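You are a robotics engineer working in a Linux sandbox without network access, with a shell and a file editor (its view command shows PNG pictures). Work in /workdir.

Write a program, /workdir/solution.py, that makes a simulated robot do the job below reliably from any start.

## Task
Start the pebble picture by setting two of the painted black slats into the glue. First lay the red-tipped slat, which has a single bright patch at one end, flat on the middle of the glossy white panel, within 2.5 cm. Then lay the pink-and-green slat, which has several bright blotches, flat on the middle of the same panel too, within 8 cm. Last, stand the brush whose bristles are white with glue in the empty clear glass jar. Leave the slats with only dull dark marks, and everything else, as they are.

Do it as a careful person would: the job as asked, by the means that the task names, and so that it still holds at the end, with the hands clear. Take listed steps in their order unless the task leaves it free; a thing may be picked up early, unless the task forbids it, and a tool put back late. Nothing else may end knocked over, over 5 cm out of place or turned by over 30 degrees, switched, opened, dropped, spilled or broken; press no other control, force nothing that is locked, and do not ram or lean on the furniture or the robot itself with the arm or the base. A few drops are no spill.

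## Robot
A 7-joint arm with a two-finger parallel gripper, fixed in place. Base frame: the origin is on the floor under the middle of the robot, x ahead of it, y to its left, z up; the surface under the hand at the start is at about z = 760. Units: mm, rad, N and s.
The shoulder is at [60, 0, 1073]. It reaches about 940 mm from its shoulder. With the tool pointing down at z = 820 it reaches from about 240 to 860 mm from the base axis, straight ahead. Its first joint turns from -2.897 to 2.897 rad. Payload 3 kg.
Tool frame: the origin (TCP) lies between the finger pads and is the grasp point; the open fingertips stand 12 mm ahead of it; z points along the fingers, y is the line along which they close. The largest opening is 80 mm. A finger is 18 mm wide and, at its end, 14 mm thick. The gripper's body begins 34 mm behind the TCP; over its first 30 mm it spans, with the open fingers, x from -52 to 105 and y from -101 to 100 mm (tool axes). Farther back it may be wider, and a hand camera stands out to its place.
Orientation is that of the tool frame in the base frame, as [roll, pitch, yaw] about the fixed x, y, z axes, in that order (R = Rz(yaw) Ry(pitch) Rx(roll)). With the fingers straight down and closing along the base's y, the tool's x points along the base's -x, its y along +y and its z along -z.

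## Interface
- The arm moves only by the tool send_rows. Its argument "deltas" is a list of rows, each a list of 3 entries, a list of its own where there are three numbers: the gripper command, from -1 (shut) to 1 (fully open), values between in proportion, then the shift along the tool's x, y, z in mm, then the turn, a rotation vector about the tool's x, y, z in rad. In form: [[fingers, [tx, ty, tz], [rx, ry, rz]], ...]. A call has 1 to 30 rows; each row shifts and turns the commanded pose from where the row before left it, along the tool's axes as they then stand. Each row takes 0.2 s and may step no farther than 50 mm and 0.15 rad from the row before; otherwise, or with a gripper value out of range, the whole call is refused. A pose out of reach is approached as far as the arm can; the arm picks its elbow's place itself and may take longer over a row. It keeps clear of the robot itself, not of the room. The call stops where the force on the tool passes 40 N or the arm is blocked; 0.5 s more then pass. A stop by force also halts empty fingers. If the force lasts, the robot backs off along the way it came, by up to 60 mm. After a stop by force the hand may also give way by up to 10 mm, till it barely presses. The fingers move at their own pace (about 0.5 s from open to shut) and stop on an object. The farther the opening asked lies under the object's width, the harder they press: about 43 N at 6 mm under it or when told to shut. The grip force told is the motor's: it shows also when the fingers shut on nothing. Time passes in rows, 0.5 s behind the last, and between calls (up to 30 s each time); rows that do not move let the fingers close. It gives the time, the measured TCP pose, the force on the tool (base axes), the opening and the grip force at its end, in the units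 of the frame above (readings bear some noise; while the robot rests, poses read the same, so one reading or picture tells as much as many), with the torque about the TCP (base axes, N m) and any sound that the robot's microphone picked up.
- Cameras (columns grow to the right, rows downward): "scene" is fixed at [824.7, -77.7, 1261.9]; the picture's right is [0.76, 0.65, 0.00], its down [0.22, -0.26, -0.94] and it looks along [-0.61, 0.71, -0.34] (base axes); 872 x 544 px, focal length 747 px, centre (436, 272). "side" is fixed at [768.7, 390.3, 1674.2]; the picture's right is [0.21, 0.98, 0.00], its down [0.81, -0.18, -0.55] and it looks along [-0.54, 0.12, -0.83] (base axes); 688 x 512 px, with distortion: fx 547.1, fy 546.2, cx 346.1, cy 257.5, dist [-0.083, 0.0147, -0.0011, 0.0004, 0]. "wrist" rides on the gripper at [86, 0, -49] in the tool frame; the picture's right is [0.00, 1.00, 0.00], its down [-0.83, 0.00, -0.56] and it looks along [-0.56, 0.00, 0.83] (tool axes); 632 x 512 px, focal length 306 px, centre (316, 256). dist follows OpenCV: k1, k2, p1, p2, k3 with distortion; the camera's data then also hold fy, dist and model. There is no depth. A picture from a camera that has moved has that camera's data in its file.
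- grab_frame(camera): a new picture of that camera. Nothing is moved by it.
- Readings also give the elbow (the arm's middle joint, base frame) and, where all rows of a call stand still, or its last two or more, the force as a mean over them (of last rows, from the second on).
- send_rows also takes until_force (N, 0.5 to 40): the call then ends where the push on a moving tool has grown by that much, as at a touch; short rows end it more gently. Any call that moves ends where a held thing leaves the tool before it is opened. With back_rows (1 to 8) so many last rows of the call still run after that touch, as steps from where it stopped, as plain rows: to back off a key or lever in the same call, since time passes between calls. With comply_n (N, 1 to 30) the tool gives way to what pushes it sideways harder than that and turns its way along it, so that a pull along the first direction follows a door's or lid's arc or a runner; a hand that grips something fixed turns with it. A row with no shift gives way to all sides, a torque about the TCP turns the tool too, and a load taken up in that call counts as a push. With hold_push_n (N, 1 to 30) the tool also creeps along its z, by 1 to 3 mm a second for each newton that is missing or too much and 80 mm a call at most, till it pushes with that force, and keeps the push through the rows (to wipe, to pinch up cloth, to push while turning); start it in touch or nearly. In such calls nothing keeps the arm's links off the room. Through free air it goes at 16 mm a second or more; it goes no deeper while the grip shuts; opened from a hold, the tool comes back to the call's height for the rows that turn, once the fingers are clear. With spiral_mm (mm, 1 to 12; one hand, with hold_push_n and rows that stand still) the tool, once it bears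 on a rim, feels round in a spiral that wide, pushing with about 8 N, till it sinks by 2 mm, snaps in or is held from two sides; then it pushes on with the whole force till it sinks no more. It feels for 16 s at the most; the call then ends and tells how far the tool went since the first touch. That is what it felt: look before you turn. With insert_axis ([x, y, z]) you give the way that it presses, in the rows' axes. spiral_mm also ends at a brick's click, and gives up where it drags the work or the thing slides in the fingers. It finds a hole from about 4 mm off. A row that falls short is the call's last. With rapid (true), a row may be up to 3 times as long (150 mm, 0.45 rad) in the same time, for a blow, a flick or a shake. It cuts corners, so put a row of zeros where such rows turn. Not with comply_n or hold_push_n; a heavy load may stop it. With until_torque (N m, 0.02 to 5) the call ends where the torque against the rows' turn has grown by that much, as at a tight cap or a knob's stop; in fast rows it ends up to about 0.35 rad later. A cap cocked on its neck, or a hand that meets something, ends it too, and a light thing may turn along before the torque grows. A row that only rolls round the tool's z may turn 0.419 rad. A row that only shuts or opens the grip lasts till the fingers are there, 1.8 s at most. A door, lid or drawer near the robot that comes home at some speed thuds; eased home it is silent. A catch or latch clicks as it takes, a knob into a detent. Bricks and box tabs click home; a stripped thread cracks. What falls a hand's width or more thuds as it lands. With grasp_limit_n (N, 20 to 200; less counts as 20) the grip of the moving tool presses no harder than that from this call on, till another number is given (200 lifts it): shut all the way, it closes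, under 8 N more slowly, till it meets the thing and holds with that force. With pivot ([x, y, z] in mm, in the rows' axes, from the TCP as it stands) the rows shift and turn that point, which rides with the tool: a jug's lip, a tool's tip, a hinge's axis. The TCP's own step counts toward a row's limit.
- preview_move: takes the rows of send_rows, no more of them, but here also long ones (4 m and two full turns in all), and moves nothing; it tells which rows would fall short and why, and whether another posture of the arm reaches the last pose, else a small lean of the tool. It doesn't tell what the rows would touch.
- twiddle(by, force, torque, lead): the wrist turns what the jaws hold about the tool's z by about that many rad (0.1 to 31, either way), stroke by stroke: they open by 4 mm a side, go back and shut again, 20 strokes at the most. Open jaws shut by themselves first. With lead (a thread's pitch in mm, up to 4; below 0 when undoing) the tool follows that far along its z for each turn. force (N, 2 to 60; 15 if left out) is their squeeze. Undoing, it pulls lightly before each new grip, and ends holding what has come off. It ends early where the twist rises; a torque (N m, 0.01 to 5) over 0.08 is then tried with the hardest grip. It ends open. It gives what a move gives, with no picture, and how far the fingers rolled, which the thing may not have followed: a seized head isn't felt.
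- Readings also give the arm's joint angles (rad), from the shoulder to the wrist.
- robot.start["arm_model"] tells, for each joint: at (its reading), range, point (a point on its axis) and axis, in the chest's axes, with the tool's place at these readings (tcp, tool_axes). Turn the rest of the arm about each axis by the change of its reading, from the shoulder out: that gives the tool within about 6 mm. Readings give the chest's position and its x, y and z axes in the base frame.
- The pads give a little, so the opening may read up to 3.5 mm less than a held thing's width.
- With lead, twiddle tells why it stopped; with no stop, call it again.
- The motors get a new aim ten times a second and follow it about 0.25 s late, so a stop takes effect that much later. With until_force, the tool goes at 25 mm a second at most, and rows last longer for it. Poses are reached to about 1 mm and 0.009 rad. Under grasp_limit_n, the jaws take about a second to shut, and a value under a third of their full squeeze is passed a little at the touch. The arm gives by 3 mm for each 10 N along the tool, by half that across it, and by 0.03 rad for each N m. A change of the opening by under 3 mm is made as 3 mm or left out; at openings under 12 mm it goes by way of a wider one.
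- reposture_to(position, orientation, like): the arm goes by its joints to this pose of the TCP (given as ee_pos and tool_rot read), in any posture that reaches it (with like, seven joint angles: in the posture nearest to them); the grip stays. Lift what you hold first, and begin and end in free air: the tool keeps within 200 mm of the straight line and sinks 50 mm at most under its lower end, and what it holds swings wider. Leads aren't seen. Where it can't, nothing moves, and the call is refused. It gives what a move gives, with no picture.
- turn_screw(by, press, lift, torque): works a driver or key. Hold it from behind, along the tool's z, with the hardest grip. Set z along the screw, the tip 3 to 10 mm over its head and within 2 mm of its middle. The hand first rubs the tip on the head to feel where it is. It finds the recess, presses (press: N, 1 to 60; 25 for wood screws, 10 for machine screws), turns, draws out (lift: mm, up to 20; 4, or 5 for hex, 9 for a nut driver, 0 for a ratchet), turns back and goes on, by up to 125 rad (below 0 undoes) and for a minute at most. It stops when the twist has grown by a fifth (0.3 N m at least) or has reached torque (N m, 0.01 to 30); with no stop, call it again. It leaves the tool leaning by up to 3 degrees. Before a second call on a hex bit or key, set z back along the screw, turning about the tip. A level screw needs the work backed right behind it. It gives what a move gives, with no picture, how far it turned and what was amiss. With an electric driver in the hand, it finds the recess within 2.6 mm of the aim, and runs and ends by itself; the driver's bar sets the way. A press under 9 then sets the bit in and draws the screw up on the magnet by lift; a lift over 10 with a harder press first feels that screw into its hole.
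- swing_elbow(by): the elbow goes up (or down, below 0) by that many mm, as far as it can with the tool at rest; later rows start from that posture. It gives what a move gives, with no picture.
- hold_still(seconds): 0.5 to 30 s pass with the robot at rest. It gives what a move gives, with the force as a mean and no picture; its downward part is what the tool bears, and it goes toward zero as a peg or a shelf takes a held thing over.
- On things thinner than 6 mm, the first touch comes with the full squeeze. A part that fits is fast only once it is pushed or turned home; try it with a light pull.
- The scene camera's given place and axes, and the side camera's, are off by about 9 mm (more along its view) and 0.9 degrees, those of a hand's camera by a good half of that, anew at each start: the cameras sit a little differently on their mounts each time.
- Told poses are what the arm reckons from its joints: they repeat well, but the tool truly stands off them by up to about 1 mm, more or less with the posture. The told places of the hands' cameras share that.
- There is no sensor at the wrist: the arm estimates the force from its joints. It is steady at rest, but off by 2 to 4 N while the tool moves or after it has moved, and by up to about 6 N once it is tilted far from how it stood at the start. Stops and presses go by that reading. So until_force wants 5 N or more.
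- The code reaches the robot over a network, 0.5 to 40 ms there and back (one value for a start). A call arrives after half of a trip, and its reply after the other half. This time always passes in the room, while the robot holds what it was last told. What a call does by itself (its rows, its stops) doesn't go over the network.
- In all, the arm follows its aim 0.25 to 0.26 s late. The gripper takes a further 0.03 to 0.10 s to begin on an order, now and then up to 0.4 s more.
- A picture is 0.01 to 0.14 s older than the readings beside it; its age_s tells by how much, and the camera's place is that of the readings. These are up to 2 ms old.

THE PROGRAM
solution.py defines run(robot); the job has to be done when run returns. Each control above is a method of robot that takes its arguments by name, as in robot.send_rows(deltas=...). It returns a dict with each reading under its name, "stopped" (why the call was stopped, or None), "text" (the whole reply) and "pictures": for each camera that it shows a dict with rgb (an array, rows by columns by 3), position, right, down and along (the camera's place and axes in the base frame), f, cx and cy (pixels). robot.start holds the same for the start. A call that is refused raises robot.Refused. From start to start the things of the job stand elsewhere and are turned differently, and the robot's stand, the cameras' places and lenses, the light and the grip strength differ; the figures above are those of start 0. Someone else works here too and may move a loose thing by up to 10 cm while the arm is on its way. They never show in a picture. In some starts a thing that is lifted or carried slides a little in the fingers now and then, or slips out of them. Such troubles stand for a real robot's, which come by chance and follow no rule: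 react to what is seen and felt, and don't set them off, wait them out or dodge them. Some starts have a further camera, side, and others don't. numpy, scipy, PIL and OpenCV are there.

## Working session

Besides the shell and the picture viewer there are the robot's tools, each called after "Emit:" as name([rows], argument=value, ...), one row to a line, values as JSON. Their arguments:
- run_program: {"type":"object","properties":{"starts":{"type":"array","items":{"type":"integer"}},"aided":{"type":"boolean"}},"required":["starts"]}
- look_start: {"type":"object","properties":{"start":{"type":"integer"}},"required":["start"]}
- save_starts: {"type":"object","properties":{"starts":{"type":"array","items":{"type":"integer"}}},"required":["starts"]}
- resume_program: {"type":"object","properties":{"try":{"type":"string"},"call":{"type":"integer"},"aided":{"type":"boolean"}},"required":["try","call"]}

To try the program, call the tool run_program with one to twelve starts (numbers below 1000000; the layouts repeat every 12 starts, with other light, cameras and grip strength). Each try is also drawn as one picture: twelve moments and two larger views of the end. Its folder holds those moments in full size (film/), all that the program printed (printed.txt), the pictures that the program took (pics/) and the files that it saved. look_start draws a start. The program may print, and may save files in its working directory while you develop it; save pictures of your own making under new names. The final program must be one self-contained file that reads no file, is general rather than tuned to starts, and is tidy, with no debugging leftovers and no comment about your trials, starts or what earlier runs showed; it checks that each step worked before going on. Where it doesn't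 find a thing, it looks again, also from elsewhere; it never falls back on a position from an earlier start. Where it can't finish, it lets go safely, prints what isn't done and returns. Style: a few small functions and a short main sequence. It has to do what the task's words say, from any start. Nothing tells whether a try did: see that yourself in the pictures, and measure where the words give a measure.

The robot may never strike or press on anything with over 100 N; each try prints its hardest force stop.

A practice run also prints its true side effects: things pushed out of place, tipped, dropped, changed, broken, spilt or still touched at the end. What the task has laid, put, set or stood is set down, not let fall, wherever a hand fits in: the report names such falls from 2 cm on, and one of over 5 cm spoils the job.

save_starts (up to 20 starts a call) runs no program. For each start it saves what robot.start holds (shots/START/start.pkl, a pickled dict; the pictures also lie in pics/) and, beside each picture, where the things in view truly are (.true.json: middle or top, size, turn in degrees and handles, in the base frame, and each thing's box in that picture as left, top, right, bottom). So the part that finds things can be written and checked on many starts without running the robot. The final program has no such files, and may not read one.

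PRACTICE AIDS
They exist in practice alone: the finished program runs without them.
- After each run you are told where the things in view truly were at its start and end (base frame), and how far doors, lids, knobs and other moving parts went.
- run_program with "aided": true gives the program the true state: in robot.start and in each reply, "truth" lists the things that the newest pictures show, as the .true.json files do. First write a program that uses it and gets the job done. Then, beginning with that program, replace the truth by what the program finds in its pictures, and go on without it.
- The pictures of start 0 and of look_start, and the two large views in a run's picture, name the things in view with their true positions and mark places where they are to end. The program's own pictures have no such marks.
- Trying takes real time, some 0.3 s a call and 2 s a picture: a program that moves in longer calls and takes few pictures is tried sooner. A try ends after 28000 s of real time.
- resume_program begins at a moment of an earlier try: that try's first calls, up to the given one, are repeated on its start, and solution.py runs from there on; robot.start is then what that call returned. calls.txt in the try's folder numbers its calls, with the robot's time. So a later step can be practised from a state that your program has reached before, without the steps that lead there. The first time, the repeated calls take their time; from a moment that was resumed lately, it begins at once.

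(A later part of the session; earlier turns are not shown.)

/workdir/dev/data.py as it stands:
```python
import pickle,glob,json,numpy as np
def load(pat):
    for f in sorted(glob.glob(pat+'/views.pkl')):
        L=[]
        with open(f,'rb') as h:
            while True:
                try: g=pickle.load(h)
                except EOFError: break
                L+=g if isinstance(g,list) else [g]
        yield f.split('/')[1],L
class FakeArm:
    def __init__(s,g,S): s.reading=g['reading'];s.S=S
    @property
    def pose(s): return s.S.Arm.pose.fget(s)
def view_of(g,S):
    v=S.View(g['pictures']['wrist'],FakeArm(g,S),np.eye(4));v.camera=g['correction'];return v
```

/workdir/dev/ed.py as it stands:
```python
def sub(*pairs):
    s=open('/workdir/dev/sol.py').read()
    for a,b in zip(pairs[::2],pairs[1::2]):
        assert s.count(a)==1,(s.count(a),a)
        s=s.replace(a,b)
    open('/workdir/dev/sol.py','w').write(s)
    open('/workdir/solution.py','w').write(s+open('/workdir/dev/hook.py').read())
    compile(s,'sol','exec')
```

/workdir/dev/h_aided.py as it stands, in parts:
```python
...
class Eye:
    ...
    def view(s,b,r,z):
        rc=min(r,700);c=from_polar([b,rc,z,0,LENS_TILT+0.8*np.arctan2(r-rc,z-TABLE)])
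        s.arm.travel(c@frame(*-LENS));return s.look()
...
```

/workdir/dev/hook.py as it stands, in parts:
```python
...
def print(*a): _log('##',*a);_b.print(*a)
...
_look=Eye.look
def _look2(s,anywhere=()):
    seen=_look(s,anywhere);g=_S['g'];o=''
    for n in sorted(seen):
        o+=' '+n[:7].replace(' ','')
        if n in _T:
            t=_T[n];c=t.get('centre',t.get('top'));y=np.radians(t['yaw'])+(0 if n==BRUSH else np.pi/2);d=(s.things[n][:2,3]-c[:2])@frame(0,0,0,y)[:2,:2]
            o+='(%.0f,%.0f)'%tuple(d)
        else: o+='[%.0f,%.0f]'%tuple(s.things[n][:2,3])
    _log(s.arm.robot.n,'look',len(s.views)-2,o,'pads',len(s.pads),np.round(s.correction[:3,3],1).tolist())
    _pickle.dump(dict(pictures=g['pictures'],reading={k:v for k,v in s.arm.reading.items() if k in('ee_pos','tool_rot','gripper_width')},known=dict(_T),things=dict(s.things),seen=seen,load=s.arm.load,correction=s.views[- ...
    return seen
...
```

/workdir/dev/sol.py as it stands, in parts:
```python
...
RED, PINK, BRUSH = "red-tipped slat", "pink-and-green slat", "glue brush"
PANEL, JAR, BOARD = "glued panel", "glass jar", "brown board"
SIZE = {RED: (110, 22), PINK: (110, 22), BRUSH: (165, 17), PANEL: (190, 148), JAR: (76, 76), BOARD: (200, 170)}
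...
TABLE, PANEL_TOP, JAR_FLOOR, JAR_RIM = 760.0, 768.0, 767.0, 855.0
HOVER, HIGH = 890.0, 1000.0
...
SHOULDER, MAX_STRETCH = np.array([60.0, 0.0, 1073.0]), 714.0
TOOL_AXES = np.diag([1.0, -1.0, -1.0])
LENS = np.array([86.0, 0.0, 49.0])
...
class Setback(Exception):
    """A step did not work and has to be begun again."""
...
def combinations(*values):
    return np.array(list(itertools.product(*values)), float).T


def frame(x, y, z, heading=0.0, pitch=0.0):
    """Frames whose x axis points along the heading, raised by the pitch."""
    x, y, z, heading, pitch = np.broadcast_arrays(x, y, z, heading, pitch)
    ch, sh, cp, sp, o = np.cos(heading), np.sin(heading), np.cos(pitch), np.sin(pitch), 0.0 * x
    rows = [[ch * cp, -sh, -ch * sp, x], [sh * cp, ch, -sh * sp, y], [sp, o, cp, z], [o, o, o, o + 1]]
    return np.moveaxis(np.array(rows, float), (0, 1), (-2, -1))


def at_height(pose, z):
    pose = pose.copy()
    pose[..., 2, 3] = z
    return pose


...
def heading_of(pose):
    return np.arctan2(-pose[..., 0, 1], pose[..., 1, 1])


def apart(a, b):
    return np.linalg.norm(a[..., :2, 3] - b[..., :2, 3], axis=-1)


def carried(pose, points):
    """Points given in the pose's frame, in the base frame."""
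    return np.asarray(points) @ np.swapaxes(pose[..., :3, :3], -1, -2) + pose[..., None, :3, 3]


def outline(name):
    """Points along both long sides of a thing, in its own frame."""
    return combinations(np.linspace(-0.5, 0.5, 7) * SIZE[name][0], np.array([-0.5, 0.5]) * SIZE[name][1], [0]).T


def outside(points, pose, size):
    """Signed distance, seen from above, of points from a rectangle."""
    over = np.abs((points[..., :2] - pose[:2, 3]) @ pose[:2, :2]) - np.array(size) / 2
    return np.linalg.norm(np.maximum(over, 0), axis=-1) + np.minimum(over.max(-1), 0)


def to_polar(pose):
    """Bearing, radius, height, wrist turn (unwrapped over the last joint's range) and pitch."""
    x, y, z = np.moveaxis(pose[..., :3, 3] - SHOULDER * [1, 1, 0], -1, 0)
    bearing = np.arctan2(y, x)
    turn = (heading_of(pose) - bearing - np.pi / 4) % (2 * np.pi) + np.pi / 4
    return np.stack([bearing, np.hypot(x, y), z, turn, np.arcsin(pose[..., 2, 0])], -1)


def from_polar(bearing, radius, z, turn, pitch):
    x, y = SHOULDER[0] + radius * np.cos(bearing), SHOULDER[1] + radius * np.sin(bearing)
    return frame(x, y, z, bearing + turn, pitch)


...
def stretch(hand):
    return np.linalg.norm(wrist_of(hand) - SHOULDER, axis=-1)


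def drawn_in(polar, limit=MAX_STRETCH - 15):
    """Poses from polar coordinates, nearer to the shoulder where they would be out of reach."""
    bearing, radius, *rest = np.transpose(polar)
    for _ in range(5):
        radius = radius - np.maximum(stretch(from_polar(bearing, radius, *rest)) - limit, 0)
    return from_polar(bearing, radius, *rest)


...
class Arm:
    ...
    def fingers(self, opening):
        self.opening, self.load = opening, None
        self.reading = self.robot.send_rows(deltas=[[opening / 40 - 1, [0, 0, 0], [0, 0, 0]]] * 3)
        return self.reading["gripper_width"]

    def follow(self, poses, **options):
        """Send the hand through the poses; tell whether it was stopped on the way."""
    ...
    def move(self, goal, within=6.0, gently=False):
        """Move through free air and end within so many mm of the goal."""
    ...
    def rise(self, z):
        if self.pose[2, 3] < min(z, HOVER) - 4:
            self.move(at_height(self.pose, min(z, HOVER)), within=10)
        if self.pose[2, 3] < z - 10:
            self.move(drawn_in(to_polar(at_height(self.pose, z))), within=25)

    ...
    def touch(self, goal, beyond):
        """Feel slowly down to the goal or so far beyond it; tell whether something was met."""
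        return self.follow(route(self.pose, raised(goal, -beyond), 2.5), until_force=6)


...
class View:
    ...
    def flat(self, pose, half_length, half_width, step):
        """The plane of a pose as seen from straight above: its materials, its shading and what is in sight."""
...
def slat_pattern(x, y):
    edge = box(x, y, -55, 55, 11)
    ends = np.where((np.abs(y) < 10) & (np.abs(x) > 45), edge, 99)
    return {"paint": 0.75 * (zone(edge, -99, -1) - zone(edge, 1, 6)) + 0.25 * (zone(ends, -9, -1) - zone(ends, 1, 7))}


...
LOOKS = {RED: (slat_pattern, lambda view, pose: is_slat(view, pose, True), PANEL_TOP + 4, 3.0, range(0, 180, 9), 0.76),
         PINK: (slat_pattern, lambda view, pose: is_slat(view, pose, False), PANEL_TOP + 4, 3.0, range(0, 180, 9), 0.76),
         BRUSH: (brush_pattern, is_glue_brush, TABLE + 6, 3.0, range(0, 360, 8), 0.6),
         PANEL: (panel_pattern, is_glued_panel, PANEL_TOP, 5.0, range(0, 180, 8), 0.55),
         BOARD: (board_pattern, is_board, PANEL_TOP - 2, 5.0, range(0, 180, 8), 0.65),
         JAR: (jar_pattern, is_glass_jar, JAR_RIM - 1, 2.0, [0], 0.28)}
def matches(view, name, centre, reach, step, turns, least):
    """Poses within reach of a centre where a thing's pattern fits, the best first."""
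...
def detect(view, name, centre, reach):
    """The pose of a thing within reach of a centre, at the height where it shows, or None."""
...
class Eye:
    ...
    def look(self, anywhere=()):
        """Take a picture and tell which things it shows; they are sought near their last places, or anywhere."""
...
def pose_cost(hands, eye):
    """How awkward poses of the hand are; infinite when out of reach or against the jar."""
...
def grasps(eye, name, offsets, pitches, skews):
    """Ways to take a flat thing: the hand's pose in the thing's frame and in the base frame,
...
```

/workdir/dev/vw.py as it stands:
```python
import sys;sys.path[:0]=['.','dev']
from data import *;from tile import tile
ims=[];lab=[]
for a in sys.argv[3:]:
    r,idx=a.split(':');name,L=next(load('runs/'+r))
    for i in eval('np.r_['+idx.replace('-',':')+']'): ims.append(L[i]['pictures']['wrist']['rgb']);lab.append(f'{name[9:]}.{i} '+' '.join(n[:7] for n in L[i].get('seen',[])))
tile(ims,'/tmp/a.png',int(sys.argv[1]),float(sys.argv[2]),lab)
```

```bash
cd /workdir; grep -nE "TRUTH|##|SABOT|PLAN|look" runs/010_start50/trace.txt | cut -c1-150 | sed -n 5,140p; python3 dev/vw.py 4 0.6 010_start48:5-8 010_start48:22-23 010_start48:25-27 010_start50:7-9
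```

```text
9:8 look 3  pink-an(-2,-0) red-tip(3,-1) pads 2 [-1.2, 0.5, 4.9]
14:   TRUTH red-t [161.0, 755.0, 802.0] -2.0 0
16:   TRUTH red-t [176.0, 749.0, 801.0] -1.0 0
18:   TRUTH red-t [176.0, 749.0, 772.0] -1.0 0
20:SABOTAGE red-tipped slat 10.656921271213653
21:## Setback with the red-tipped slat: dropped by the test.
26:20 look 4  brownb[115,708] gluedp(-2,2) pink-an(-1,1) red-tip(-0,-1) pads 2 [-1.2, 0.4, 5.0]
27:PLAN red-tip cost 5.1 hand [81.0, 758.0, 782.0, 189.0, 0.0] off 0.0 skew -0 open 38 end [70.0, 730.0, 782.0, 205.0, 0.0]
29:22 look 5  gluedp(-25,-15) pink-an(-1,1) red-tip(1,-1) pads 2 [-1.1, 0.5, 4.9]
31:24 look 6  pink-an(-2,-0) red-tip(2,-1) pads 2 [-1.1, 0.3, 5.0]
36:   TRUTH red-t [177.0, 749.0, 800.0] -1.0 0
38:   TRUTH red-t [305.0, 687.0, 803.0] 4.0 0
40:   TRUTH red-t [305.0, 687.0, 787.0] 4.0 0
42:   TRUTH red-t [305.0, 687.0, 772.0] 5.0 0
49:38 look 7  brownb[115,709] gluedp(-1,2) pink-an(-2,-0) red-tip(1,-1) pads 2 [-1.0, 0.3, 5.0]
51:40 look 8  brownb[115,708] gluedp(-0,4) red-tip(-0,-1) pads 2 [-1.0, 0.3, 5.0]
53:42 look 9  brownb[115,708] pink-an(-1,1) red-tip(-0,-1) pads 2 [-1.0, 0.4, 5.2]
54:PLAN pink-an cost 9.8 hand [85.0, 733.0, 782.0, 183.0, 0.0] off 0.0 skew -0 open 38 end [74.0, 722.0, 782.0, 200.0, 0.0]
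56:44 look 10  brownb[117,716] pink-an(-1,1) red-tip(1,-2) pads 2 [-0.9, 0.3, 5.0]
58:46 look 11  brownb[117,731] pink-an(-2,1) pads 2 [-0.7, 0.2, 5.0]
63:   TRUTH pink- [118.0, 730.0, 801.0] 178.0 1
65:   TRUTH pink- [216.0, 708.0, 803.0] -177.0 0
67:   TRUTH pink- [219.0, 706.0, 802.0] -177.0 1
69:   TRUTH pink- [212.0, 708.0, 768.0] 180.0 25
71:SABOTAGE pink-and-green slat 13.386522941521347
72:## Setback with the pink-and-green slat: dropped by the test.
77:59 look 12  brownb[117,709] gluebr(1,-0) gluedp(-0,4) red-tip(1,-1) pads 2 [-0.8, 0.2, 5.0]
79:61 look 13  brownb[117,709] gluedp(-1,2) pink-an(-1,1) red-tip(-0,-1) pads 2 [-0.8, 0.2, 4.9]
80:PLAN pink-an cost 70.1 hand [77.0, 686.0, 782.0, 193.0, 0.0] off -40.0 skew -0 open 25 end [73.0, 684.0, 782.0, 202.0, 0.0]
82:63 look 14  brownb[117,708] gluedp(1,4) pink-an(1,2) red-tip(1,-2) pads 2 [-0.8, 0.0, 4.9]
84:65 look 15  brownb[115,709] gluedp(1,2) pink-an(2,1) red-tip(2,-2) pads 2 [-0.9, 0.0, 5.0]
88:   TRUTH red-t [303.0, 695.0, 772.0] -2.0 0
89:   TRUTH glued [301.0, 694.0, 768.0] -179.0 None
90:   TRUTH pink- [211.0, 708.0, 764.0] 177.0 0
92:## Setback with the pink-and-green slat: the fingers missed it.
98:75 look 16  brownb[85,713] gluedp(-0,4) pink-an(-0,4) red-tip(-0,-1) pads 2 [-0.9, -0.0, 5.0]
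99:PLAN pink-an cost 47.7 hand [77.0, 695.0, 782.0, 191.0, 0.0] off -30.0 skew -0 open 25 end [74.0, 695.0, 782.0, 194.0, 0.0]
101:77 look 17  brownb[85,713] gluedp(1,2) pink-an(2,2) red-tip(1,-2) pads 2 [-0.8, 0.2, 5.1]
103:79 look 18  gluedp(3,2) pink-an(3,2) red-tip(2,-3) pads 2 [-0.8, 0.2, 5.1]
108:## Setback with the pink-and-green slat: the fingers missed it.
114:89 look 19  brownb[85,714] gluedp(-2,4) pink-an(-0,3) red-tip(1,-1) pads 2 [-0.9, 0.1, 5.1]
121:   TRUTH pink- [213.0, 778.0, 764.0] 179.0 0
127:101 look 20  brownb[83,714] gluedp(-2,1) pink-an(1,1) red-tip(1,-1) pads 2 [-0.9, -0.0, 5.0]
128:PLAN pink-an cost 13.1 hand [79.0, 822.0, 785.0, 371.0, 30.0] off 30.0 skew 0 open 34 end [75.0, 763.0, 785.0, 374.0, 30.0]
130:103 look 21  pink-an(-0,1) red-tip(-2,-0) pads 2 [-0.8, -0.1, 4.9]
132:105 look 22  pink-an(-0,1) pads 2 [-0.8, -0.1, 4.9]
137:   TRUTH pink- [213.0, 777.0, 799.0] 178.0 1
139:   TRUTH pink- [257.0, 706.0, 803.0] 178.0 1
141:   TRUTH pink- [258.0, 705.0, 789.0] 178.0 1
143:   TRUTH pink- [258.0, 706.0, 772.0] 178.0 0
150:119 look 23  brownb[83,714] gluedp(-1,-0) pink-an(-1,0) red-tip(1,1) pads 2 [-0.9, -0.1, 5.0]
152:121 look 24  glassj(-0,-1) gluebr(3,-3) gluedp(-1,1) pink-an(-1,2) red-tip(2,-2) pads 2 [-1.4, -0.0, 5.2]
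153:## The job is not done: test ends.
```

View /tmp/a.png

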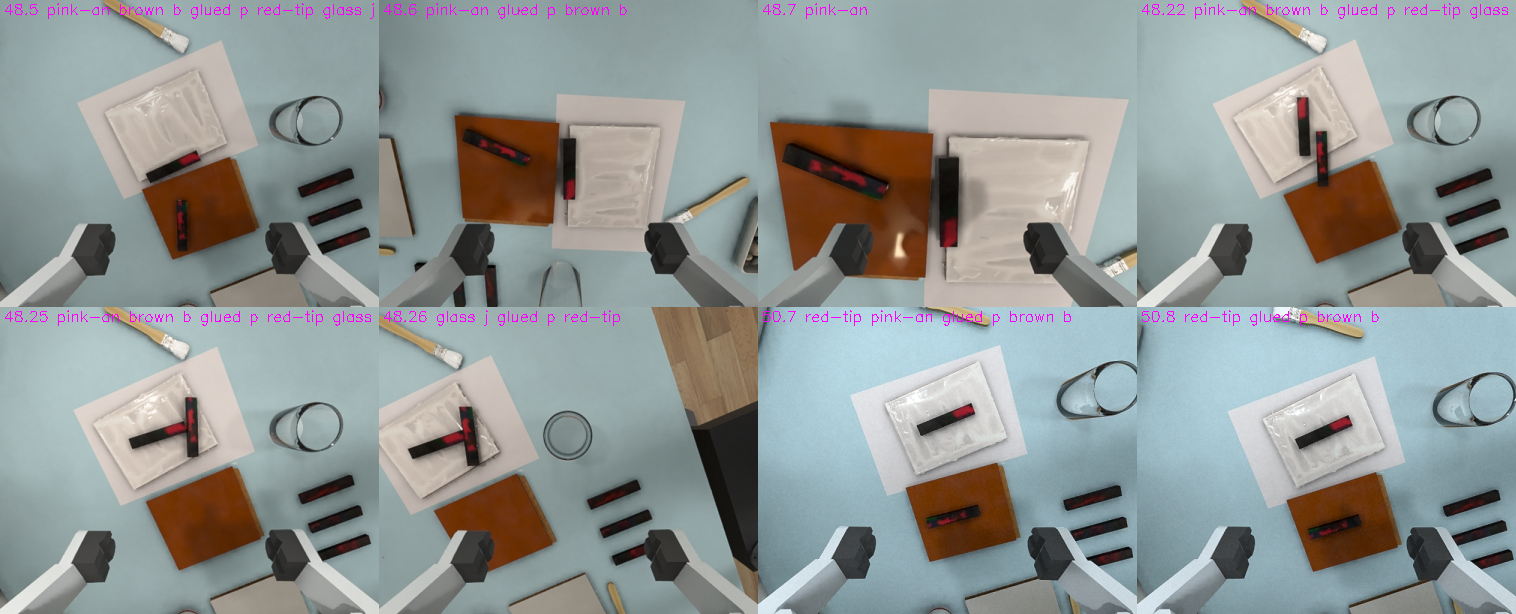

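```bash
cd /workdir; sed -n 84,93p runs/010_start50/trace.txt | cut -c1-170; sed -n 60,68p runs/010_start48/trace.txt | cut -c1-170; sed -n 114,121p runs/010_start48/trace.txt | cut -c1-170; cat > /tmp/t.py <<'E'
import sys;sys.path[:0]=['dev']
from data import *;import sol as S
n,L=next(load('runs/010_start48'))
for i in (5,6,7,9,10):
    v=view_of(L[i],S);c=np.array([272.,724])
    ms=S.matches(v,S.RED,c,6,1.0,np.radians(np.arange(86,100)),0.3)
    p=ms[0];lay=v.flat(p,72,72,1.0);w=S.slat_pattern(lay['x'],lay['y'])
    f=v.flat(p,52,8,1.0)
    print(i,p[:3,3].round(),'score',(w['paint']*lay['paint']).sum().round(2),'seen',v.flat(p,61,14,2.0)['seen'].mean(),'bright',f['bright'].mean().round(3),abs(np.sum(f['bright']*f['x'])/f['bright'].sum()), S.detect(v,S.RED,c,140) is not None)
E
python3 /tmp/t.py
```

```text
65 look 15  brownb[115,709] gluedp(1,2) pink-an(2,1) red-tip(2,-2) pads 2 [-0.9, 0.0, 5.0]
66 send 9 99.1 [212.3, 665.9, 802.9] w 25.1 F [-1, 1, 0] q [1.3, 0.8, 0.0, 1.6, -0.1, 0.7, -0.2]   
67 send 14 101.9 [211.5, 667.1, 780.5] w 25.0 F [0, 0, 0] q [1.3, 0.8, 0.0, 1.6, -0.0, 0.7, -0.2] stopped in row 12: the force on the tool changed by as much   
68 send 1 102.7 [212.2, 666.1, 782.6] w 25.1 F [0, 0, -1] q [1.3, 0.8, 0.0, 1.6, -0.0, 0.7, -0.2]   
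   TRUTH red-t [303.0, 695.0, 772.0] -2.0 0
   TRUTH glued [301.0, 694.0, 768.0] -179.0 None
   TRUTH pink- [211.0, 708.0, 764.0] 177.0 0
69 send 3 104.0 [212.3, 666.1, 782.7] w 0.0 F [0, 0, -1] q [1.3, 0.8, 0.0, 1.6, -0.0, 0.7, -0.2]   
## Setback with the pink-and-green slat: the fingers missed it.
70 send 3 105.3 [212.3, 666.1, 782.7] w 12.0 F [0, 0, -1] q [1.3, 0.8, 0.0, 1.6, -0.0, 0.7, -0.2]   
47 look 16  brownb[162,706] pink-an(2,2) pads 2 [-1.9, -2.8, 3.0]
48 send 9 78.5 [268.5, 752.2, 803.0] w 66.9 F [0, -1, 0] q [1.2, 1.1, 0.0, 1.1, 0.6, 0.9, 1.4]   
49 send 1 79.2 [268.3, 752.1, 804.4] w 66.9 F [0, -1, 0] q [1.2, 1.1, 0.0, 1.1, 0.6, 0.9, 1.4]   
50 send 14 82.1 [269.9, 753.6, 783.4] w 66.9 F [1, -1, 2] q [1.2, 1.1, 0.0, 1.1, 0.6, 0.9, 1.4] stopped in row 12: the force on the tool changed by as much   
51 send 1 82.8 [268.8, 753.6, 785.5] w 66.9 F [0, 0, -1] q [1.2, 1.1, 0.0, 1.1, 0.6, 0.9, 1.4]   
   TRUTH red-t [292.0, 740.0, 774.0] 60.0 7
   TRUTH glued [353.0, 722.0, 768.0] 7.0 None
   TRUTH pink- [139.0, 752.0, 772.0] 70.0 0
52 send 3 84.2 [269.1, 753.4, 785.1] w 20.7 F [-1, 0, 0] q [1.2, 1.1, 0.0, 1.1, 0.6, 0.9, 1.4]   
87 look 24  brownb[152,702] pink-an(2,-1) pads 2 [-3.1, -3.3, 1.9]
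88 send 9 135.1 [256.7, 705.3, 801.3] w 39.6 F [-1, 0, 1] q [1.3, 0.9, 0.0, 1.4, -0.0, 0.9, -1.8]   
89 send 14 138.6 [256.7, 706.2, 773.3] w 39.6 F [0, -2, 1] q [1.3, 1.0, 0.0, 1.3, -0.1, 0.8, -1.8] stopped in row 14: the force on the tool changed by as much   
90 send 1 139.3 [256.6, 706.4, 775.6] w 39.6 F [1, 0, -1] q [1.3, 1.0, 0.0, 1.3, -0.1, 0.8, -1.8]   
   TRUTH red-t [349.0, 719.0, 772.0] -5.0 0
   TRUTH pink- [277.0, 706.0, 772.0] 91.0 0
91 send 3 140.7 [256.6, 706.3, 775.5] w 20.7 F [0, 0, -1] q [1.3, 1.0, 0.0, 1.3, -0.1, 0.8, -1.8]   
   TRUTH pink- [276.0, 706.0, 809.0] 91.0 0
5 [270. 725. 772.] score 0.87 seen 1.0 bright 0.213 35.601261857736155 True
6 [269. 722. 772.] score 0.75 seen 1.0 bright 0.202 36.54764261659794 False
7 [270. 722. 772.] score 0.65 seen 1.0 bright 0.152 39.4791421315214 False
9 [270. 722. 772.] score 0.76 seen 1.0 bright 0.198 36.508511473482955 False
10 [271. 722. 772.] score 0.67 seen 1.0 bright 0.155 39.05003438389812 False
```

```bash
cd /workdir; grep -B7 -A1 "slipped" runs/00[789]*/trace.txt | cut -c1-190 | sed 's/runs.0//; s/.trace.txt//' | grep -vE "look|PLAN" | head -90
```

```text
07_start26-75 send_rows 13 112.2 [462.1, 585.8, 773.7] w 33.0 F [-0.5, -0.1, 0.8] q [0.9, 0.83, 0.06, 1.79, -0.2, 0.14, -3.0] stopped in row 12: the force on the tool changed
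07_start26-## touch -2.797665595544572 [462.1, 585.8, 773.7] [461.8 585.2 776.5]
07_start26-76 send_rows 1 112.9 [462.0, 585.3, 775.0] w 33.2 F [-0.3, -0.6, 0.2] q [0.9, 0.83, 0.06, 1.79, -0.2, 0.14, -3.0]   
07_start26-77 send_rows 3 114.2 [462.0, 585.3, 775.1] w 14.6 F [-0.5, -0.4, 0.1] q [0.9, 0.83, 0.06, 1.79, -0.2, 0.14, -3.0]   
07_start26-## width 14.6 [462.0, 585.3, 775.1] [-0.5, -0.4, 0.1]
07_start26-## {'cost': np.float64(1.3), 'hold': array([-54.  ,   0.93,   0.37]), 'hand': array([9.7000e-01, 7.0989e+02, 7.7650e+02, 6.2900e+00, 3.8000e-01]), 'opening': np.fl
07_start26-78 send_rows 4 115.6 [462.4, 586.4, 888.9] w 0.0 F [0.2, -1.7, 0.6] q [0.84, 0.59, 0.13, 1.86, -0.16, 0.31, -3.05] stopped in row 4: the held thing left the tool; 
07_start26:## Trying again: it slipped out of the fingers
07_start26-79 send_rows 3 117.2 [462.4, 586.5, 888.9] w 79.9 F [0.2, -1.8, 0.5] q [0.84, 0.59, 0.13, 1.86, -0.16, 0.31, -3.05]   
--
07_start28-61 send_rows 13 91.3 [406.2, 772.1, 775.9] w 32.8 F [-0.5, -1.0, 3.5] q [1.61, 1.57, -0.99, 0.76, 0.52, 0.77, -2.08] stopped in row 12: the force on the tool chang
07_start28-## touch -1.0982712031316169 [406.2, 772.1, 775.9] [406.8 771.3 777. ]
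07_start28-62 send_rows 1 92.0 [407.1, 771.2, 776.8] w 32.8 F [-2.6, -0.7, 2.2] q [1.62, 1.56, -0.98, 0.77, 0.52, 0.77, -2.08]   
07_start28-63 send_rows 3 93.3 [406.9, 771.3, 777.1] w 19.4 F [-1.8, -0.7, 2.0] q [1.62, 1.56, -0.98, 0.77, 0.52, 0.77, -2.08]   
07_start28-## width 19.4 [406.9, 771.3, 777.1] [-1.8, -0.7, 2.0]
07_start28-## park {'cost': np.float64(14.8), 'hold': array([30.  , -0.81,  0.59]), 'hand': array([1.1500e+00, 8.4562e+02, 7.7700e+02, 5.3600e+00, 6.3000e-01]), 'opening': np
07_start28-64 send_rows 1 94.5 [406.5, 770.7, 805.2] w 0.0 F [-0.8, -2.7, 1.8] q [1.66, 1.49, -0.98, 0.86, 0.52, 0.76, -2.12] stopped in row 1: the held thing left the tool; 
07_start28:## Trying again: it slipped out of the fingers
07_start28-65 send_rows 3 95.3 [406.9, 770.4, 840.1] w 0.0 F [-1.2, -0.4, 0.4] q [1.69, 1.42, -0.98, 0.93, 0.5, 0.78, -2.15] stopped in row 2: the held thing left the tool; t
--
07_start28-  File "solution.py", line 153, in rise
07_start28-    self.move(at_height(self.pose, z))
07_start28-    ~~~~~~~~~^^^^^^^^^^^^^^^^^^^^^^^^^
07_start28-  File "solution.py", line 142, in move
07_start28-    if self.follow(route(self.pose, goal, step), **({} if step > 20 else {"until_force": 10})):
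07_start28-       ~~~~~~~~~~~^^^^^^^^^^^^^^^^^^^^^^^^^^^^^^^^^^^^^^^^^^^^^^^^^^^^^^^^^^^^^^^^^^^^^^^^^^^^
07_start28-  File "solution.py", line 134, in follow
07_start28:    raise Setback("it slipped out of the fingers")
07_start28:<run_path>.Setback: it slipped out of the fingers
07_start28-
--
07_start29-62 send_rows 13 72.7 [463.0, 513.9, 774.9] w 33.4 F [-2.5, -0.5, 1.5] q [0.69, 0.73, 0.18, 2.02, -0.18, 0.03, -3.28] stopped in row 11: the force on the tool chang
07_start29-## touch -1.5976655955446404 [463.0, 513.9, 774.9] [462.3 514.5 776.5]
07_start29-63 send_rows 1 73.3 [463.0, 514.0, 775.7] w 33.4 F [-2.7, -0.6, 0.9] q [0.69, 0.73, 0.18, 2.02, -0.18, 0.04, -3.28]   
07_start29-64 send_rows 3 74.7 [462.9, 514.0, 775.7] w 14.4 F [-2.7, -0.6, 1.0] q [0.69, 0.73, 0.18, 2.02, -0.18, 0.04, -3.28]   
07_start29-## width 14.4 [462.9, 514.0, 775.7] [-2.7, -0.6, 1.0]
07_start29-## {'cost': np.float64(3.6), 'hold': array([-54.  ,   0.93,   0.37]), 'hand': array([9.100e-01, 6.531e+02, 7.765e+02, 6.490e+00, 3.800e-01]), 'opening': np.float64
07_start29-65 send_rows 4 76.2 [461.8, 513.8, 888.8] w 0.0 F [-2.2, -0.3, 0.4] q [0.6, 0.47, 0.3, 2.1, -0.12, 0.22, -3.31] stopped in row 4: the held thing left the tool; the
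07_start29:## Trying again: it slipped out of the fingers
07_start29-66 send_rows 3 77.7 [461.9, 514.1, 888.7] w 80.0 F [-2.6, -0.7, -0.1] q [0.6, 0.47, 0.3, 2.09, -0.12, 0.22, -3.31]   
--
07_start32-## touch -1.1000000000000227 [692.5, 378.6, 780.9] [692.  378.7 782. ]
07_start32-18 send_rows 1 29.6 [692.2, 378.4, 783.4] w 34.5 F [0.5, -1.2, 0.4] q [1.12, 1.23, -0.9, 1.27, 0.98, 1.09, 0.16]   
07_start32-19 send_rows 3 30.9 [692.1, 378.4, 783.4] w 20.4 F [0.5, -1.2, 0.4] q [1.12, 1.23, -0.9, 1.27, 0.98, 1.09, 0.16]   
07_start32-## width 20.4 [692.1, 378.4, 783.4] [0.5, -1.2, 0.4]
07_start32-## {'cost': np.float64(0.6), 'hold': array([10., -1.,  0.]), 'hand': array([5.4000e-01, 7.3674e+02, 7.8200e+02, 2.5700e+00, 0.0000e+00]), 'opening': np.float64(35.
07_start32-20 send_rows 1 31.6 [691.2, 378.9, 809.1] w 20.4 F [0.7, 0.1, -1.6] q [1.14, 1.19, -0.91, 1.29, 0.96, 1.11, 0.16]   
07_start32-21 send_rows 5 32.8 [721.6, 284.9, 809.4] w 0.0 F [1.0, -0.3, -0.7] q [1.05, 1.15, -0.92, 1.39, 0.98, 1.08, -0.06] stopped in row 4: the held thing left the tool; 
07_start32:## Trying again: it slipped out of the fingers
07_start32-22 send_rows 3 34.0 [721.2, 284.2, 890.3] w 0.0 F [1.8, -0.6, 0.2] q [1.1, 1.04, -1.0, 1.42, 0.91, 1.18, -0.04]   
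--
09_start42-19 send 1 29.4 [107.6, 713.2, 782.6] w 38.1 F [1, 2, -1] q [1.5, 0.9, -0.0, 1.5, 0.0, 0.8, -0.0]   
09_start42-20 send 3 30.7 [107.6, 713.1, 782.5] w 20.7 F [1, 2, 0] q [1.5, 0.9, -0.0, 1.5, 0.0, 0.8, -0.0]   
09_start42-   TRUTH red-t [108.0, 702.0, 793.0] -2.0 6
09_start42-21 send 1 31.4 [107.6, 712.4, 811.7] w 21.5 F [1, 2, 2] q [1.5, 0.8, -0.0, 1.5, 0.0, 0.8, -0.0]   
09_start42-   TRUTH red-t [105.0, 705.0, 772.0] -10.0 0
09_start42-22 send 4 32.1 [118.5, 713.8, 812.4] w 0.0 F [2, 2, 1] q [1.5, 0.8, -0.0, 1.5, 0.0, 0.8, -0.1] stopped in row 1: the held thing left the tool; the commande  
09_start42-23 send 3 33.4 [118.7, 713.9, 812.5] w 20.0 F [2, 2, 1] q [1.5, 0.8, -0.0, 1.5, 0.0, 0.8, -0.1]   
09_start42:## Setback with the red-tipped slat: it slipped out of the fingers.
09_start42-24 send 3 34.5 [118.7, 713.5, 889.3] w 20.0 F [0, 1, 0] q [1.5, 0.7, -0.0, 1.5, 0.0, 0.9, -0.1]   
--
09_start42-76 send 10 109.0 [321.3, 546.4, 797.0] w 33.7 F [1, 1, 3] q [1.5, 0.7, -0.3, 1.9, -0.5, 0.8, -1.0]   
09_start42-77 send 14 111.7 [321.2, 546.7, 776.1] w 33.3 F [1, 2, 5] q [1.5, 0.7, -0.3, 1.9, -0.5, 0.7, -1.0] stopped in row 11: the force on the tool changed by as much   
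09_start42-78 send 1 112.4 [321.2, 546.6, 777.2] w 33.7 F [0, 3, 4] q [1.5, 0.7, -0.3, 1.9, -0.5, 0.7, -1.0]   
09_start42-79 send 3 113.7 [321.2, 546.6, 777.2] w 14.4 F [0, 3, 3] q [1.5, 0.7, -0.3, 1.9, -0.5, 0.7, -1.0]   
09_start42-   TRUTH glue  [361.0, 525.0, 764.0] -31.0 0
09_start42-80 send 4 114.8 [321.2, 546.5, 885.9] w 0.0 F [2, 2, 3] q [1.5, 0.5, -0.3, 1.9, -0.5, 0.9, -1.0] stopped in row 4: the held thing left the tool; the commande  
09_start42-81 send 3 116.2 [321.2, 546.6, 885.9] w 20.0 F [2, 1, 0] q [1.5, 0.5, -0.3, 1.9, -0.5, 0.9, -1.0]   
09_start42:## Setback with the glue brush: it slipped out of the fingers.
09_start42-82 send 1 116.8 [321.2, 546.5, 890.2] w 20.0 F [1, 3, 1] q [1.5, 0.5, -0.3, 1.9, -0.5, 0.9, -1.0]   
--
09_start43-27 send 9 42.7 [292.8, 658.1, 802.4] w 37.8 F [-2, 0, 2] q [1.2, 0.8, 0.0, 1.6, -0.0, 0.8, -0.3]   
09_start43-28 send 9 45.0 [292.3, 656.8, 781.4] w 37.8 F [-1, -2, 0] q [1.2, 0.8, 0.0, 1.6, -0.0, 0.7, -0.4]   
09_start43-29 send 3 46.4 [292.3, 656.8, 781.4] w 20.9 F [-1, -2, 0] q [1.2, 0.8, 0.0, 1.6, -0.0, 0.7, -0.4]   
09_start43-   TRUTH red-t [307.0, 655.0, 772.0] 5.0 0
09_start43-30 send 1 47.4 [292.7, 657.0, 812.2] w 0.0 F [-1, 0, 0] q [1.2, 0.8, 0.0, 1.6, -0.0, 0.8, -0.4] stopped in row 1: the held thing left the tool; the commande  
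09_start43-31 send 3 48.7 [292.7, 657.0, 812.2] w 19.9 F [-1, 0, 0] q [1.2, 0.8, 0.0, 1.6, -0.0, 0.8, -0.4]   
09_start43:## Setback with the red-tipped slat: it slipped out of the fingers.
09_start43-32 send 3 49.8 [292.3, 656.7, 889.5] w 19.9 F [-1, -1, 0] q [1.2, 0.7, 0.0, 1.6, -0.0, 0.9, -0.3]   
--
09_start43-64 send 1 95.2 [87.0, 732.7, 782.3] w 38.2 F [-2, -1, 0] q [1.5, 1.0, -0.0, 1.4, 0.0, 0.8, -0.0]   
09_start43-65 send 3 96.5 [86.9, 732.7, 782.3] w 20.3 F [-2, -1, 0] q [1.5, 1.0, -0.0, 1.4, 0.0, 0.8, -0.0]   
09_start43-   TRUTH pink- [88.0, 732.0, 802.0] 0.0 0
09_start43-66 send 1 97.2 [87.0, 732.1, 811.7] w 20.3 F [-1, -1, 0] q [1.5, 0.9, 0.0, 1.4, -0.0, 0.9, -0.0]   
09_start43-   TRUTH pink- [104.0, 731.0, 772.0] 1.0 0
09_start43-67 send 5 98.2 [163.0, 725.4, 811.6] w 0.0 F [-2, -3, 1] q [1.4, 0.9, 0.0, 1.4, -0.0, 0.9, -0.2] stopped in row 3: the held thing left the tool; the commande  
09_start43-68 send 3 99.5 [163.0, 725.8, 811.6] w 19.9 F [-1, 0, 0] q [1.4, 0.9, 0.0, 1.4, -0.0, 0.9, -0.1]   
09_start43:## Setback with the pink-and-green slat: it slipped out of the fingers.
09_start43-69 send 3 100.6 [163.2, 725.6, 890.4] w 19.9 F [0, -1, 0] q [1.4, 0.8, 0.0, 1.4, -0.0, 1.0, -0.1]   
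--
```

```bash
cd /workdir/dev; cp sol.py sol_v1.py; cat > /tmp/e.py <<'E'
import sys;sys.path.insert(0,'/workdir/dev')
from ed import sub
sub(
'''TOLERANCE = {RED: 20, PINK: 75}
''','''LOOSE, BASES = {RED, PINK, BRUSH, JAR}, {PANEL, BOARD}
TOLERANCE = {RED: 20, PINK: 75}
''',
'''SHOULDER, MAX_STRETCH = np.array([60.0, 0.0, 1073.0]), 714.0
''','''SHOULDER, MAX_STRETCH, MAX_BEARING = np.array([60.0, 0.0, 1073.0]), 714.0, 1.7
''',
'''    """The held thing has left the fingers."""
''','''    """The held thing has left the fingers."""


class Failure(Exception):
    """The job cannot be finished."""
''',
'np.linspace(-0.5, 0.5, 7)','np.linspace(-0.5, 0.5, 13)',
'''def route(start, end, step=35.0):
    """Poses from start to end, round the shoulder."""''','''def route(start, end, step=35.0, lag=1):
    """Poses from start to end, round the shoulder. With a lag over one the turn runs ahead of the shift."""''',
'''    return drawn_in(np.linspace(a, b, count + 1)[1:], max(MAX_STRETCH - 15, stretch(start), stretch(end)) + 1)
''','''    shares = np.linspace(0, 1, count + 1)[1:, None] ** [lag, lag, 1, 1, 1]
    return drawn_in(a + shares * d, max(MAX_STRETCH - 15, stretch(start), stretch(end)) + 1)
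''',
'''        self.opening, self.load = opening, None
        self.reading = self.robot.send_rows(deltas=[[opening / 40 - 1, [0, 0, 0], [0, 0, 0]]] * 3)
''','''        """Open at once, or close in small steps so that nothing is flicked away; tell the width."""
        steps = [*np.arange(self.opening - 4, opening, -4), *[opening] * 3]
        self.opening, self.load = opening, None
        self.reading = self.robot.send_rows(deltas=[[step / 40 - 1, [0, 0, 0], [0, 0, 0]] for step in steps])
''',
'''    def move(self, goal, within=6.0, gently=False):''','''    def move(self, goal, within=6.0, gently=False, lag=1):''',
'way = route(self.pose, goal, 10 if gently else 35)','way = route(self.pose, goal, 10 if gently else 35, lag)',
'''    def swing(self, goal):
        """Take the open hand high over the table to a pose, in the arm's easiest posture."""
        self.rise(HIGH)
        if self.opening < 80:
            self.fingers(80)
        bearing, _, _, turn, _ = to_polar(goal)
        angles = Rotation.from_matrix(goal[:3, :3] @ TOOL_AXES).as_euler("xyz")
        for _ in range(2):
            try:
                self.reading = self.robot.reposture_to(position=list(goal[:3, 3]), orientation=list(angles),
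                                                       like=[bearing, 0.3, 0, 1.7, 0, 1.2, np.pi - turn])
                break
            except self.robot.Refused:
                self.follow(route(self.pose, goal))
        if self.reading["stopped"]:
            raise Setback("the hand was stopped on its way")
''','''    def reposture(self, goal):
        """Go by the joints to a pose, in the arm's easiest posture; tell whether there was a way."""
        bearing, _, _, turn, _ = to_polar(goal)
        angles = Rotation.from_matrix(goal[:3, :3] @ TOOL_AXES).as_euler("xyz")
        try:
            self.reading = self.robot.reposture_to(position=list(goal[:3, 3]), orientation=list(angles),
                                                   like=[bearing, 0.3, 0, 1.7, 0, 1.2, np.pi - turn])
        except self.robot.Refused:
            return False
        if self.reading["stopped"]:
            raise Setback("the hand was stopped on its way")
        return True

    def swing(self, goal):
        """Take the open hand high over the table to a pose, if need be by way of an easy one."""
        self.rise(HIGH)
        if self.opening < 80:
            self.fingers(80)
        if not self.reposture(goal):
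            easy = from_polar(np.clip(to_polar(self.pose)[0], -1.4, 1.4), 480, 1130, np.pi, 0)
            if not self.reposture(easy):
                self.follow(route(self.pose, easy))
            if not self.reposture(goal):
                self.move(goal, within=15)
''',
# detection
'''def detect(view, name, centre, reach):
    """The pose of a thing within reach of a centre, at the height where it shows, or None."""
    _, test, _, step, turns, least = LOOKS[name]
    for rough in matches(view, name, centre, reach, step, np.radians(turns), 0.75 * least)[:8]:
        near = heading_of(rough) + np.radians(range(-6, 7) if len(turns) > 1 else turns)
        for pose in matches(view, name, rough[:2, 3], 2 * step, step / 3, near, least)[:1]:
''','''def detect(view, name, last, anywhere):
    """The pose of a thing, at the height where it shows, or None. At its last place a weaker fit will do."""
    _, test, _, step, turns, least = LOOKS[name]
    centre, reach = (view.camera, 440) if anywhere else (last, 140)
    for rough in matches(view, name, centre[:2, 3], reach, step, np.radians(turns), 0.7 * least)[:8]:
        near = heading_of(rough) + np.radians(range(-6, 7) if len(turns) > 1 else turns)
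        enough = least if anywhere or name in BASES or apart(rough, last) > 8 else 0.8 * least
        for pose in matches(view, name, rough[:2, 3], 2 * step, step / 3, near, enough)[:1]:
''',
'''    return drawn_in(to_polar(from_polar(bearing, np.clip(radius, 430, 720), z, turn, 0.45) @ frame(*-LENS)), 680)
''','''    camera = from_polar(np.clip(bearing, -MAX_BEARING, MAX_BEARING), np.clip(radius, 430, 720), z, turn, 0.45)
    return drawn_in(to_polar(camera @ frame(*-LENS)), 680)
''',
'''    def look(self, anywhere=()):
        """Take a picture and tell which things it shows; they are sought near their last places, or anywhere."""''',
'''    def look(self, names=LOOSE | BASES, anywhere=()):
        """Take a picture and tell which things it shows; they are sought near their last places, or anywhere."""''',
'''        for name in {BOARD, *anywhere, *self.things} - {self.arm.load}:
            known = name in self.things and name not in anywhere
            centre, reach = (self.things[name], 140) if known else (view.camera, 440)
            pose = detect(view, name, centre[:2, 3], reach)
''','''        for name in sorted(names & {BOARD, *anywhere, *self.things} - {self.arm.load}):
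            pose = detect(view, name, self.things.get(name), name in anywhere or name not in self.things)
''',
'''            bearings = list(self.first_bearing + np.arange(-5, 6) * 0.25 + (radius - 620) / 700)
''','''            bearings = [b for b in np.linspace(-MAX_BEARING, MAX_BEARING, 15) if abs(b - self.first_bearing) < 1.4]
''',
'''        raise Setback("cannot find the " + " and the ".join(sorted(missing)))''','''        raise Failure("cannot find the " + " and the ".join(sorted(missing)))''',
# planning
'''def clearance(points, eye, ignore):
    """Least distance, over the last but one axis, of points from the known things."""
    return np.min([outside(points, pose, SIZE[name]).min(-1)
                   for name, pose in eye.things.items() if name not in ignore], 0)


def supports(eye, name):
    """The panel or the board, if the thing's middle lies on it."""
    return [other for other in (PANEL, BOARD)
            if other in eye.things and outside(eye.things[name][:3, 3], eye.things[other], SIZE[other]) < -4]
''','''def clearance(points, eye, names):
    """Least distance, over the last but one axis, of points from those named things that are known."""
    return np.min([outside(points, pose, SIZE[name]).min(-1) for name, pose in eye.things.items() if name in names], 0)


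def edges_of(eye, name):
    return carried(eye.things[name], outline(name))


def lies_high(eye, name):
    """Whether a thing lies on the panel or on the board, or bridges the gap between them."""
    bridges = all(base in eye.things and clearance(edges_of(eye, name), eye, {base}) < -2 for base in BASES)
    return bridges or clearance(eye.things[name][None, :3, 3], eye, BASES) < 0
''',
'''    """Ways to take a flat thing: the hand's pose in the thing's frame and in the base frame,
    the opening and a cost. In a skew grasp the closing jaws turn the thing into line."""''',
'''    """Ways to take a flat thing: the hand's pose in the thing's frame and in the base frame, the opening,
    whether the fingers may feel down to what lies under them, and a cost. A skew grasp turns the thing into line."""''',
'''    tips = [combinations((-10, 0, 10), (-w / 2 - 14, -w / 2, w / 2, w / 2 + 14), [-8]).T for w in snug]
    room = clearance(carried(hands, tips), eye, (name, *supports(eye, name)))
    hidden = length / 2 - offset * np.cos(side) + 12 > 102 + 135 * pitch
    cost = (pose_cost(hands, eye) + np.maximum(14 - room, 0) ** 2 / 12 + 12 * np.abs(skew) + 6 * hidden
            + 4 * np.maximum(-pitch, 0) + 9 * np.maximum(pitch - 0.53, 0))
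    for failed in eye.failed_grasps:
        cost += 10 * (apart(hands, failed) < 12)
    return holds, hands, np.minimum(snug + np.clip(room, 3, 16), 80), cost


def best_transfer(eye, holds, hands, openings, costs, goals, goal_costs):
    """The cheapest pair of a grasp and a goal, or None."""
    best = dict(cost=np.inf)
    for i in np.argsort(costs):
        if costs[i] + goal_costs.min() >= best["cost"]:
            break
        ends = goals @ holds[i]
        turning = np.abs(to_polar(ends)[:, 3] - to_polar(hands[i])[3])
        totals = costs[i] + goal_costs + pose_cost(ends, eye) + 0.4 * turning
        j = np.argmin(totals)
        if totals[j] < best["cost"]:
            best = dict(cost=totals[j], hold=holds[i], hand=hands[i], opening=openings[i], goal=goals[j])
    return best if "hand" in best else None
''','''    tips = carried(hands, [combinations((-10, 0, 10), np.linspace(-1, 1, 7) * (w / 2 + 14), [-8]).T for w in snug])
    room, ledge, glue = (clearance(tips, eye, names) for names in (LOOSE - {name}, BASES, {PANEL}))
    if lies_high(eye, name):
        feel, unsure, in_the_way = (ledge < -4) & (glue > 4), False, LOOSE - {name}
    else:
        feel, unsure, in_the_way = ledge > 4, ledge <= 4, LOOSE - {name} | BASES
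        room = np.where(feel, np.minimum(room, ledge), room)
    knocks = (skew != 0) & (clearance(carried(hands @ np.linalg.inv(holds), outline(name)), eye, in_the_way) < 4)
    hidden = length / 2 - offset * np.cos(side) + 12 > 102 + 135 * pitch
    cost = (pose_cost(hands, eye) + np.maximum(14 - room, 0) ** 2 / 12 + 25 * unsure + 30 * knocks + 6 * hidden
            + 12 * np.abs(skew) + 4 * np.maximum(-pitch, 0) + 9 * np.maximum(pitch - 0.53, 0))
    for failed in eye.failed_grasps:
        cost += 10 * (apart(hands, failed) < 12)
    return dict(hold=holds, hand=hands, opening=np.minimum(snug + np.clip(room, 3, 16), 80), feel=feel, cost=cost)


def best_transfer(eye, options, goals, goal_costs):
    """The cheapest pair of a grasp and a goal, or None."""
    best = dict(cost=np.inf)
    for i in np.argsort(options["cost"]):
        grasp = {key: values[i] for key, values in options.items()}
        if grasp["cost"] + goal_costs.min() >= best["cost"]:
            break
        ends = goals @ grasp["hold"]
        turning = np.abs(to_polar(ends)[:, 3] - to_polar(grasp["hand"])[3])
        totals = grasp["cost"] + goal_costs + pose_cost(ends, eye) + 0.4 * turning
        if totals.min() < best["cost"]:
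            best = dict(grasp, cost=totals.min(), goal=goals[np.argmin(totals)])
    return best if "goal" in best else None
''',
'''    holds, hands, openings, costs = grasps(eye, name, range(-40, 41 if name != BRUSH else 21, 10),
                                           (-15, 0, 10, 20, 30, 36), (0, -20, 20, -40, 40, -55, 55))
    costs += (holds[:, 0, 3] / 30) ** 2 + 3 * np.abs(holds[:, 2, 0])
    return best_transfer(eye, holds, hands, openings, costs, goals, goal_costs)
''','''    options = grasps(eye, name, range(-40, 41 if name != BRUSH else 21, 10),
                     (-15, 0, 10, 20, 30, 36), (0, -20, 20, -40, 40, -55, 55))
    options["cost"] += (options["hold"][:, 0, 3] / 30) ** 2 + 3 * np.abs(options["hold"][:, 2, 0])
    return best_transfer(eye, options, goals, goal_costs)
''',
'''    """The first slat goes to the panel's middle, the second beside it with room for a finger."""''',
'''    """The first slat goes to the panel's middle, the second beside it with room for a finger.
    They cross the panel's edge end first, since a slat that falls along an edge rolls over."""''',
'''        costs = back / 2 + np.abs(np.sin(2 * turn)) + 0.3 * np.abs(np.cos(turn))
''','''        crossed = np.argmax(np.abs(np.linalg.inv(panel) @ eye.things[RED])[:2, 3] / SIZE[PANEL])
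        costs = back / 2 + 4 * np.abs(np.sin(turn - crossed * np.pi / 2))
''',
'clearance(edges, eye, (name, PANEL, BOARD)), 0)','clearance(edges, eye, LOOSE - {name}), 0)',
'clearance(grip, eye, (name,))','clearance(grip, eye, LOOSE - {name} | BASES)',
'''    holds, hands, openings, costs = grasps(eye, BRUSH, (-62, -54, -46), (15, 22, 30), (0,))
    costs += np.where(holds[:, 0, 0] > 0, np.abs(holds[:, 0, 3] + 58) / 8 + 6 * (0.5 - holds[:, 2, 0]), np.inf)
''','''    options = grasps(eye, BRUSH, (-62, -54, -46), (15, 22, 30), (0,))
    holds = options["hold"]
    options["cost"] += np.where(holds[:, 0, 0] > 0, np.abs(holds[:, 0, 3] + 58) / 8 + 3 - 6 * holds[:, 2, 0], np.inf)
''',
'''    return best_transfer(eye, holds, hands, openings, costs, goals, np.zeros(len(goals)))''','''    return best_transfer(eye, options, goals, np.zeros(len(goals)))''',
'outline(BRUSH)), eye, (BRUSH,)) > 30)','outline(BRUSH)), eye, LOOSE - {BRUSH} | BASES) > 30)',
# job
'''        seen = eye.look()
        arm.move(at_height(plan["hand"], HOVER))
        if name not in seen | eye.look():
            raise''','''        seen = eye.look(LOOSE)
        arm.move(at_height(plan["hand"], HOVER))
        if name not in seen | eye.look(LOOSE):
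            eye.failed_grasps.append(plan["hand"])
            raise''',
'''    hand, in_glue = plan["hand"], PANEL in supports(eye, name)
    hand = at_height(hand, PANEL_TOP + plan["hold"][2, 3]) if in_glue else hand
''','''    hand = plan["hand"] if plan["feel"] else at_height(plan["hand"], PANEL_TOP + plan["hold"][2, 3])
''',
'arm.touch(hand, 0 if in_glue else 14)','arm.touch(hand, 14 if plan["feel"] else 0)',
'way = route(at_height(arm.pose, z), at_height(end, z))','way = route(at_height(arm.pose, z), at_height(end, z), lag=2)',
'    arm.move(at_height(end, z))\n','    arm.move(at_height(end, z), lag=2)\n',
'not supports(eye, name)','not lies_high(eye, name)',
'if JAR in eye.look():','if JAR in eye.look({JAR}):',
'''    """Whether a slat lies near enough to the panel's middle, wholly on it and on nothing else."""''','''    """Whether a slat lies near enough to the panel's middle and wholly on it, the second clear of the first."""''',
'''    slat, panel = eye.things[name], eye.things[PANEL]
    edges = carried(slat, outline(name))
    return (apart(slat, panel) < TOLERANCE[name] and outside(edges, panel, SIZE[PANEL]).max() < 8
            and clearance(edges, eye, (name, PANEL, BOARD)) > -3)
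''','''    panel = eye.things[PANEL]
    gap = min(clearance(edges_of(eye, RED), eye, {PINK}), clearance(edges_of(eye, PINK), eye, {RED}))
    return (apart(eye.things[name], panel) < TOLERANCE[name] and (name == RED or gap > -1.5)
            and outside(edges_of(eye, name), panel, SIZE[PANEL]).max() < 8)
''',
'raise Setback(f"the {name} is not in its place")','raise Failure(f"the {name} is not in its place")',
'except (Setback, robot.Refused) as setback:\n        print(f"The job is not done: {setback}.")','except (Failure, Setback, robot.Refused) as reason:\n        print(f"The job is not done: {reason}.")',
)
E
python3 /tmp/e.py; sed -i 's/def _look2(s,anywhere=()):/def _look2(s,*a,**k):/; s/seen=_look(s,anywhere)/seen=_look(s,*a,**k)/; s/'"'open %.0f'%p\['opening'\]"'/'"'open %.0f'%p['opening'],'feel',p['feel']"'/' hook.py; cat sol.py hook.py > ../solution.py; cat plantest.py | head -60; python3 -c "
print({1,2,3}-{1}|{5}, {1,2,3}&{1,2}-{2})"
```

```text
import sys,json,glob,time;sys.path.insert(0,'.')
from solution import *
class R: pass
for i in range(12):
    r=R();r.start=pickle.load(open(f'shots/{i}/start.pkl','rb'));r.start['truth']=sum([json.load(open(f))['things'] for f in glob.glob(f'shots/{i}/pics/*.true.json')],[])
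    e=Eye(Arm(r));t=time.time()
    def show(n,p):
        if p is None: print(i,n,None);return
        h=p['hold'];end=p['goal']@h
        print(i,n,'cost %.1f s %.0f pitch %.0f open %.0f skew %.0f stretch %.0f %.0f turn %.0f %.0f off %.0f'%(p['cost'],h[0,3],np.degrees(np.arcsin(h[2,0])),p['opening'],np.degrees(np.arcsin(np.sin(heading_of(p['hand'])-heading_of(e.things[n if n in e.things else BRUSH])))),stretch(p['hand']),stretch(end),np.degrees(to_polar(p['hand'])[3]),np.degrees(to_polar(end)[3]),apart(p['goal'],e.things[PANEL])))
    p=slat_plan(e,RED);show(RED,p);e.things[RED]=p['goal'];show(PINK,slat_plan(e,PINK));p=brush_plan(e);show(BRUSH,p)
    if p is None or p['cost']>12: show('park',parking_plan(e))
print(time.time()-t)
{2, 3, 5} {1}
```

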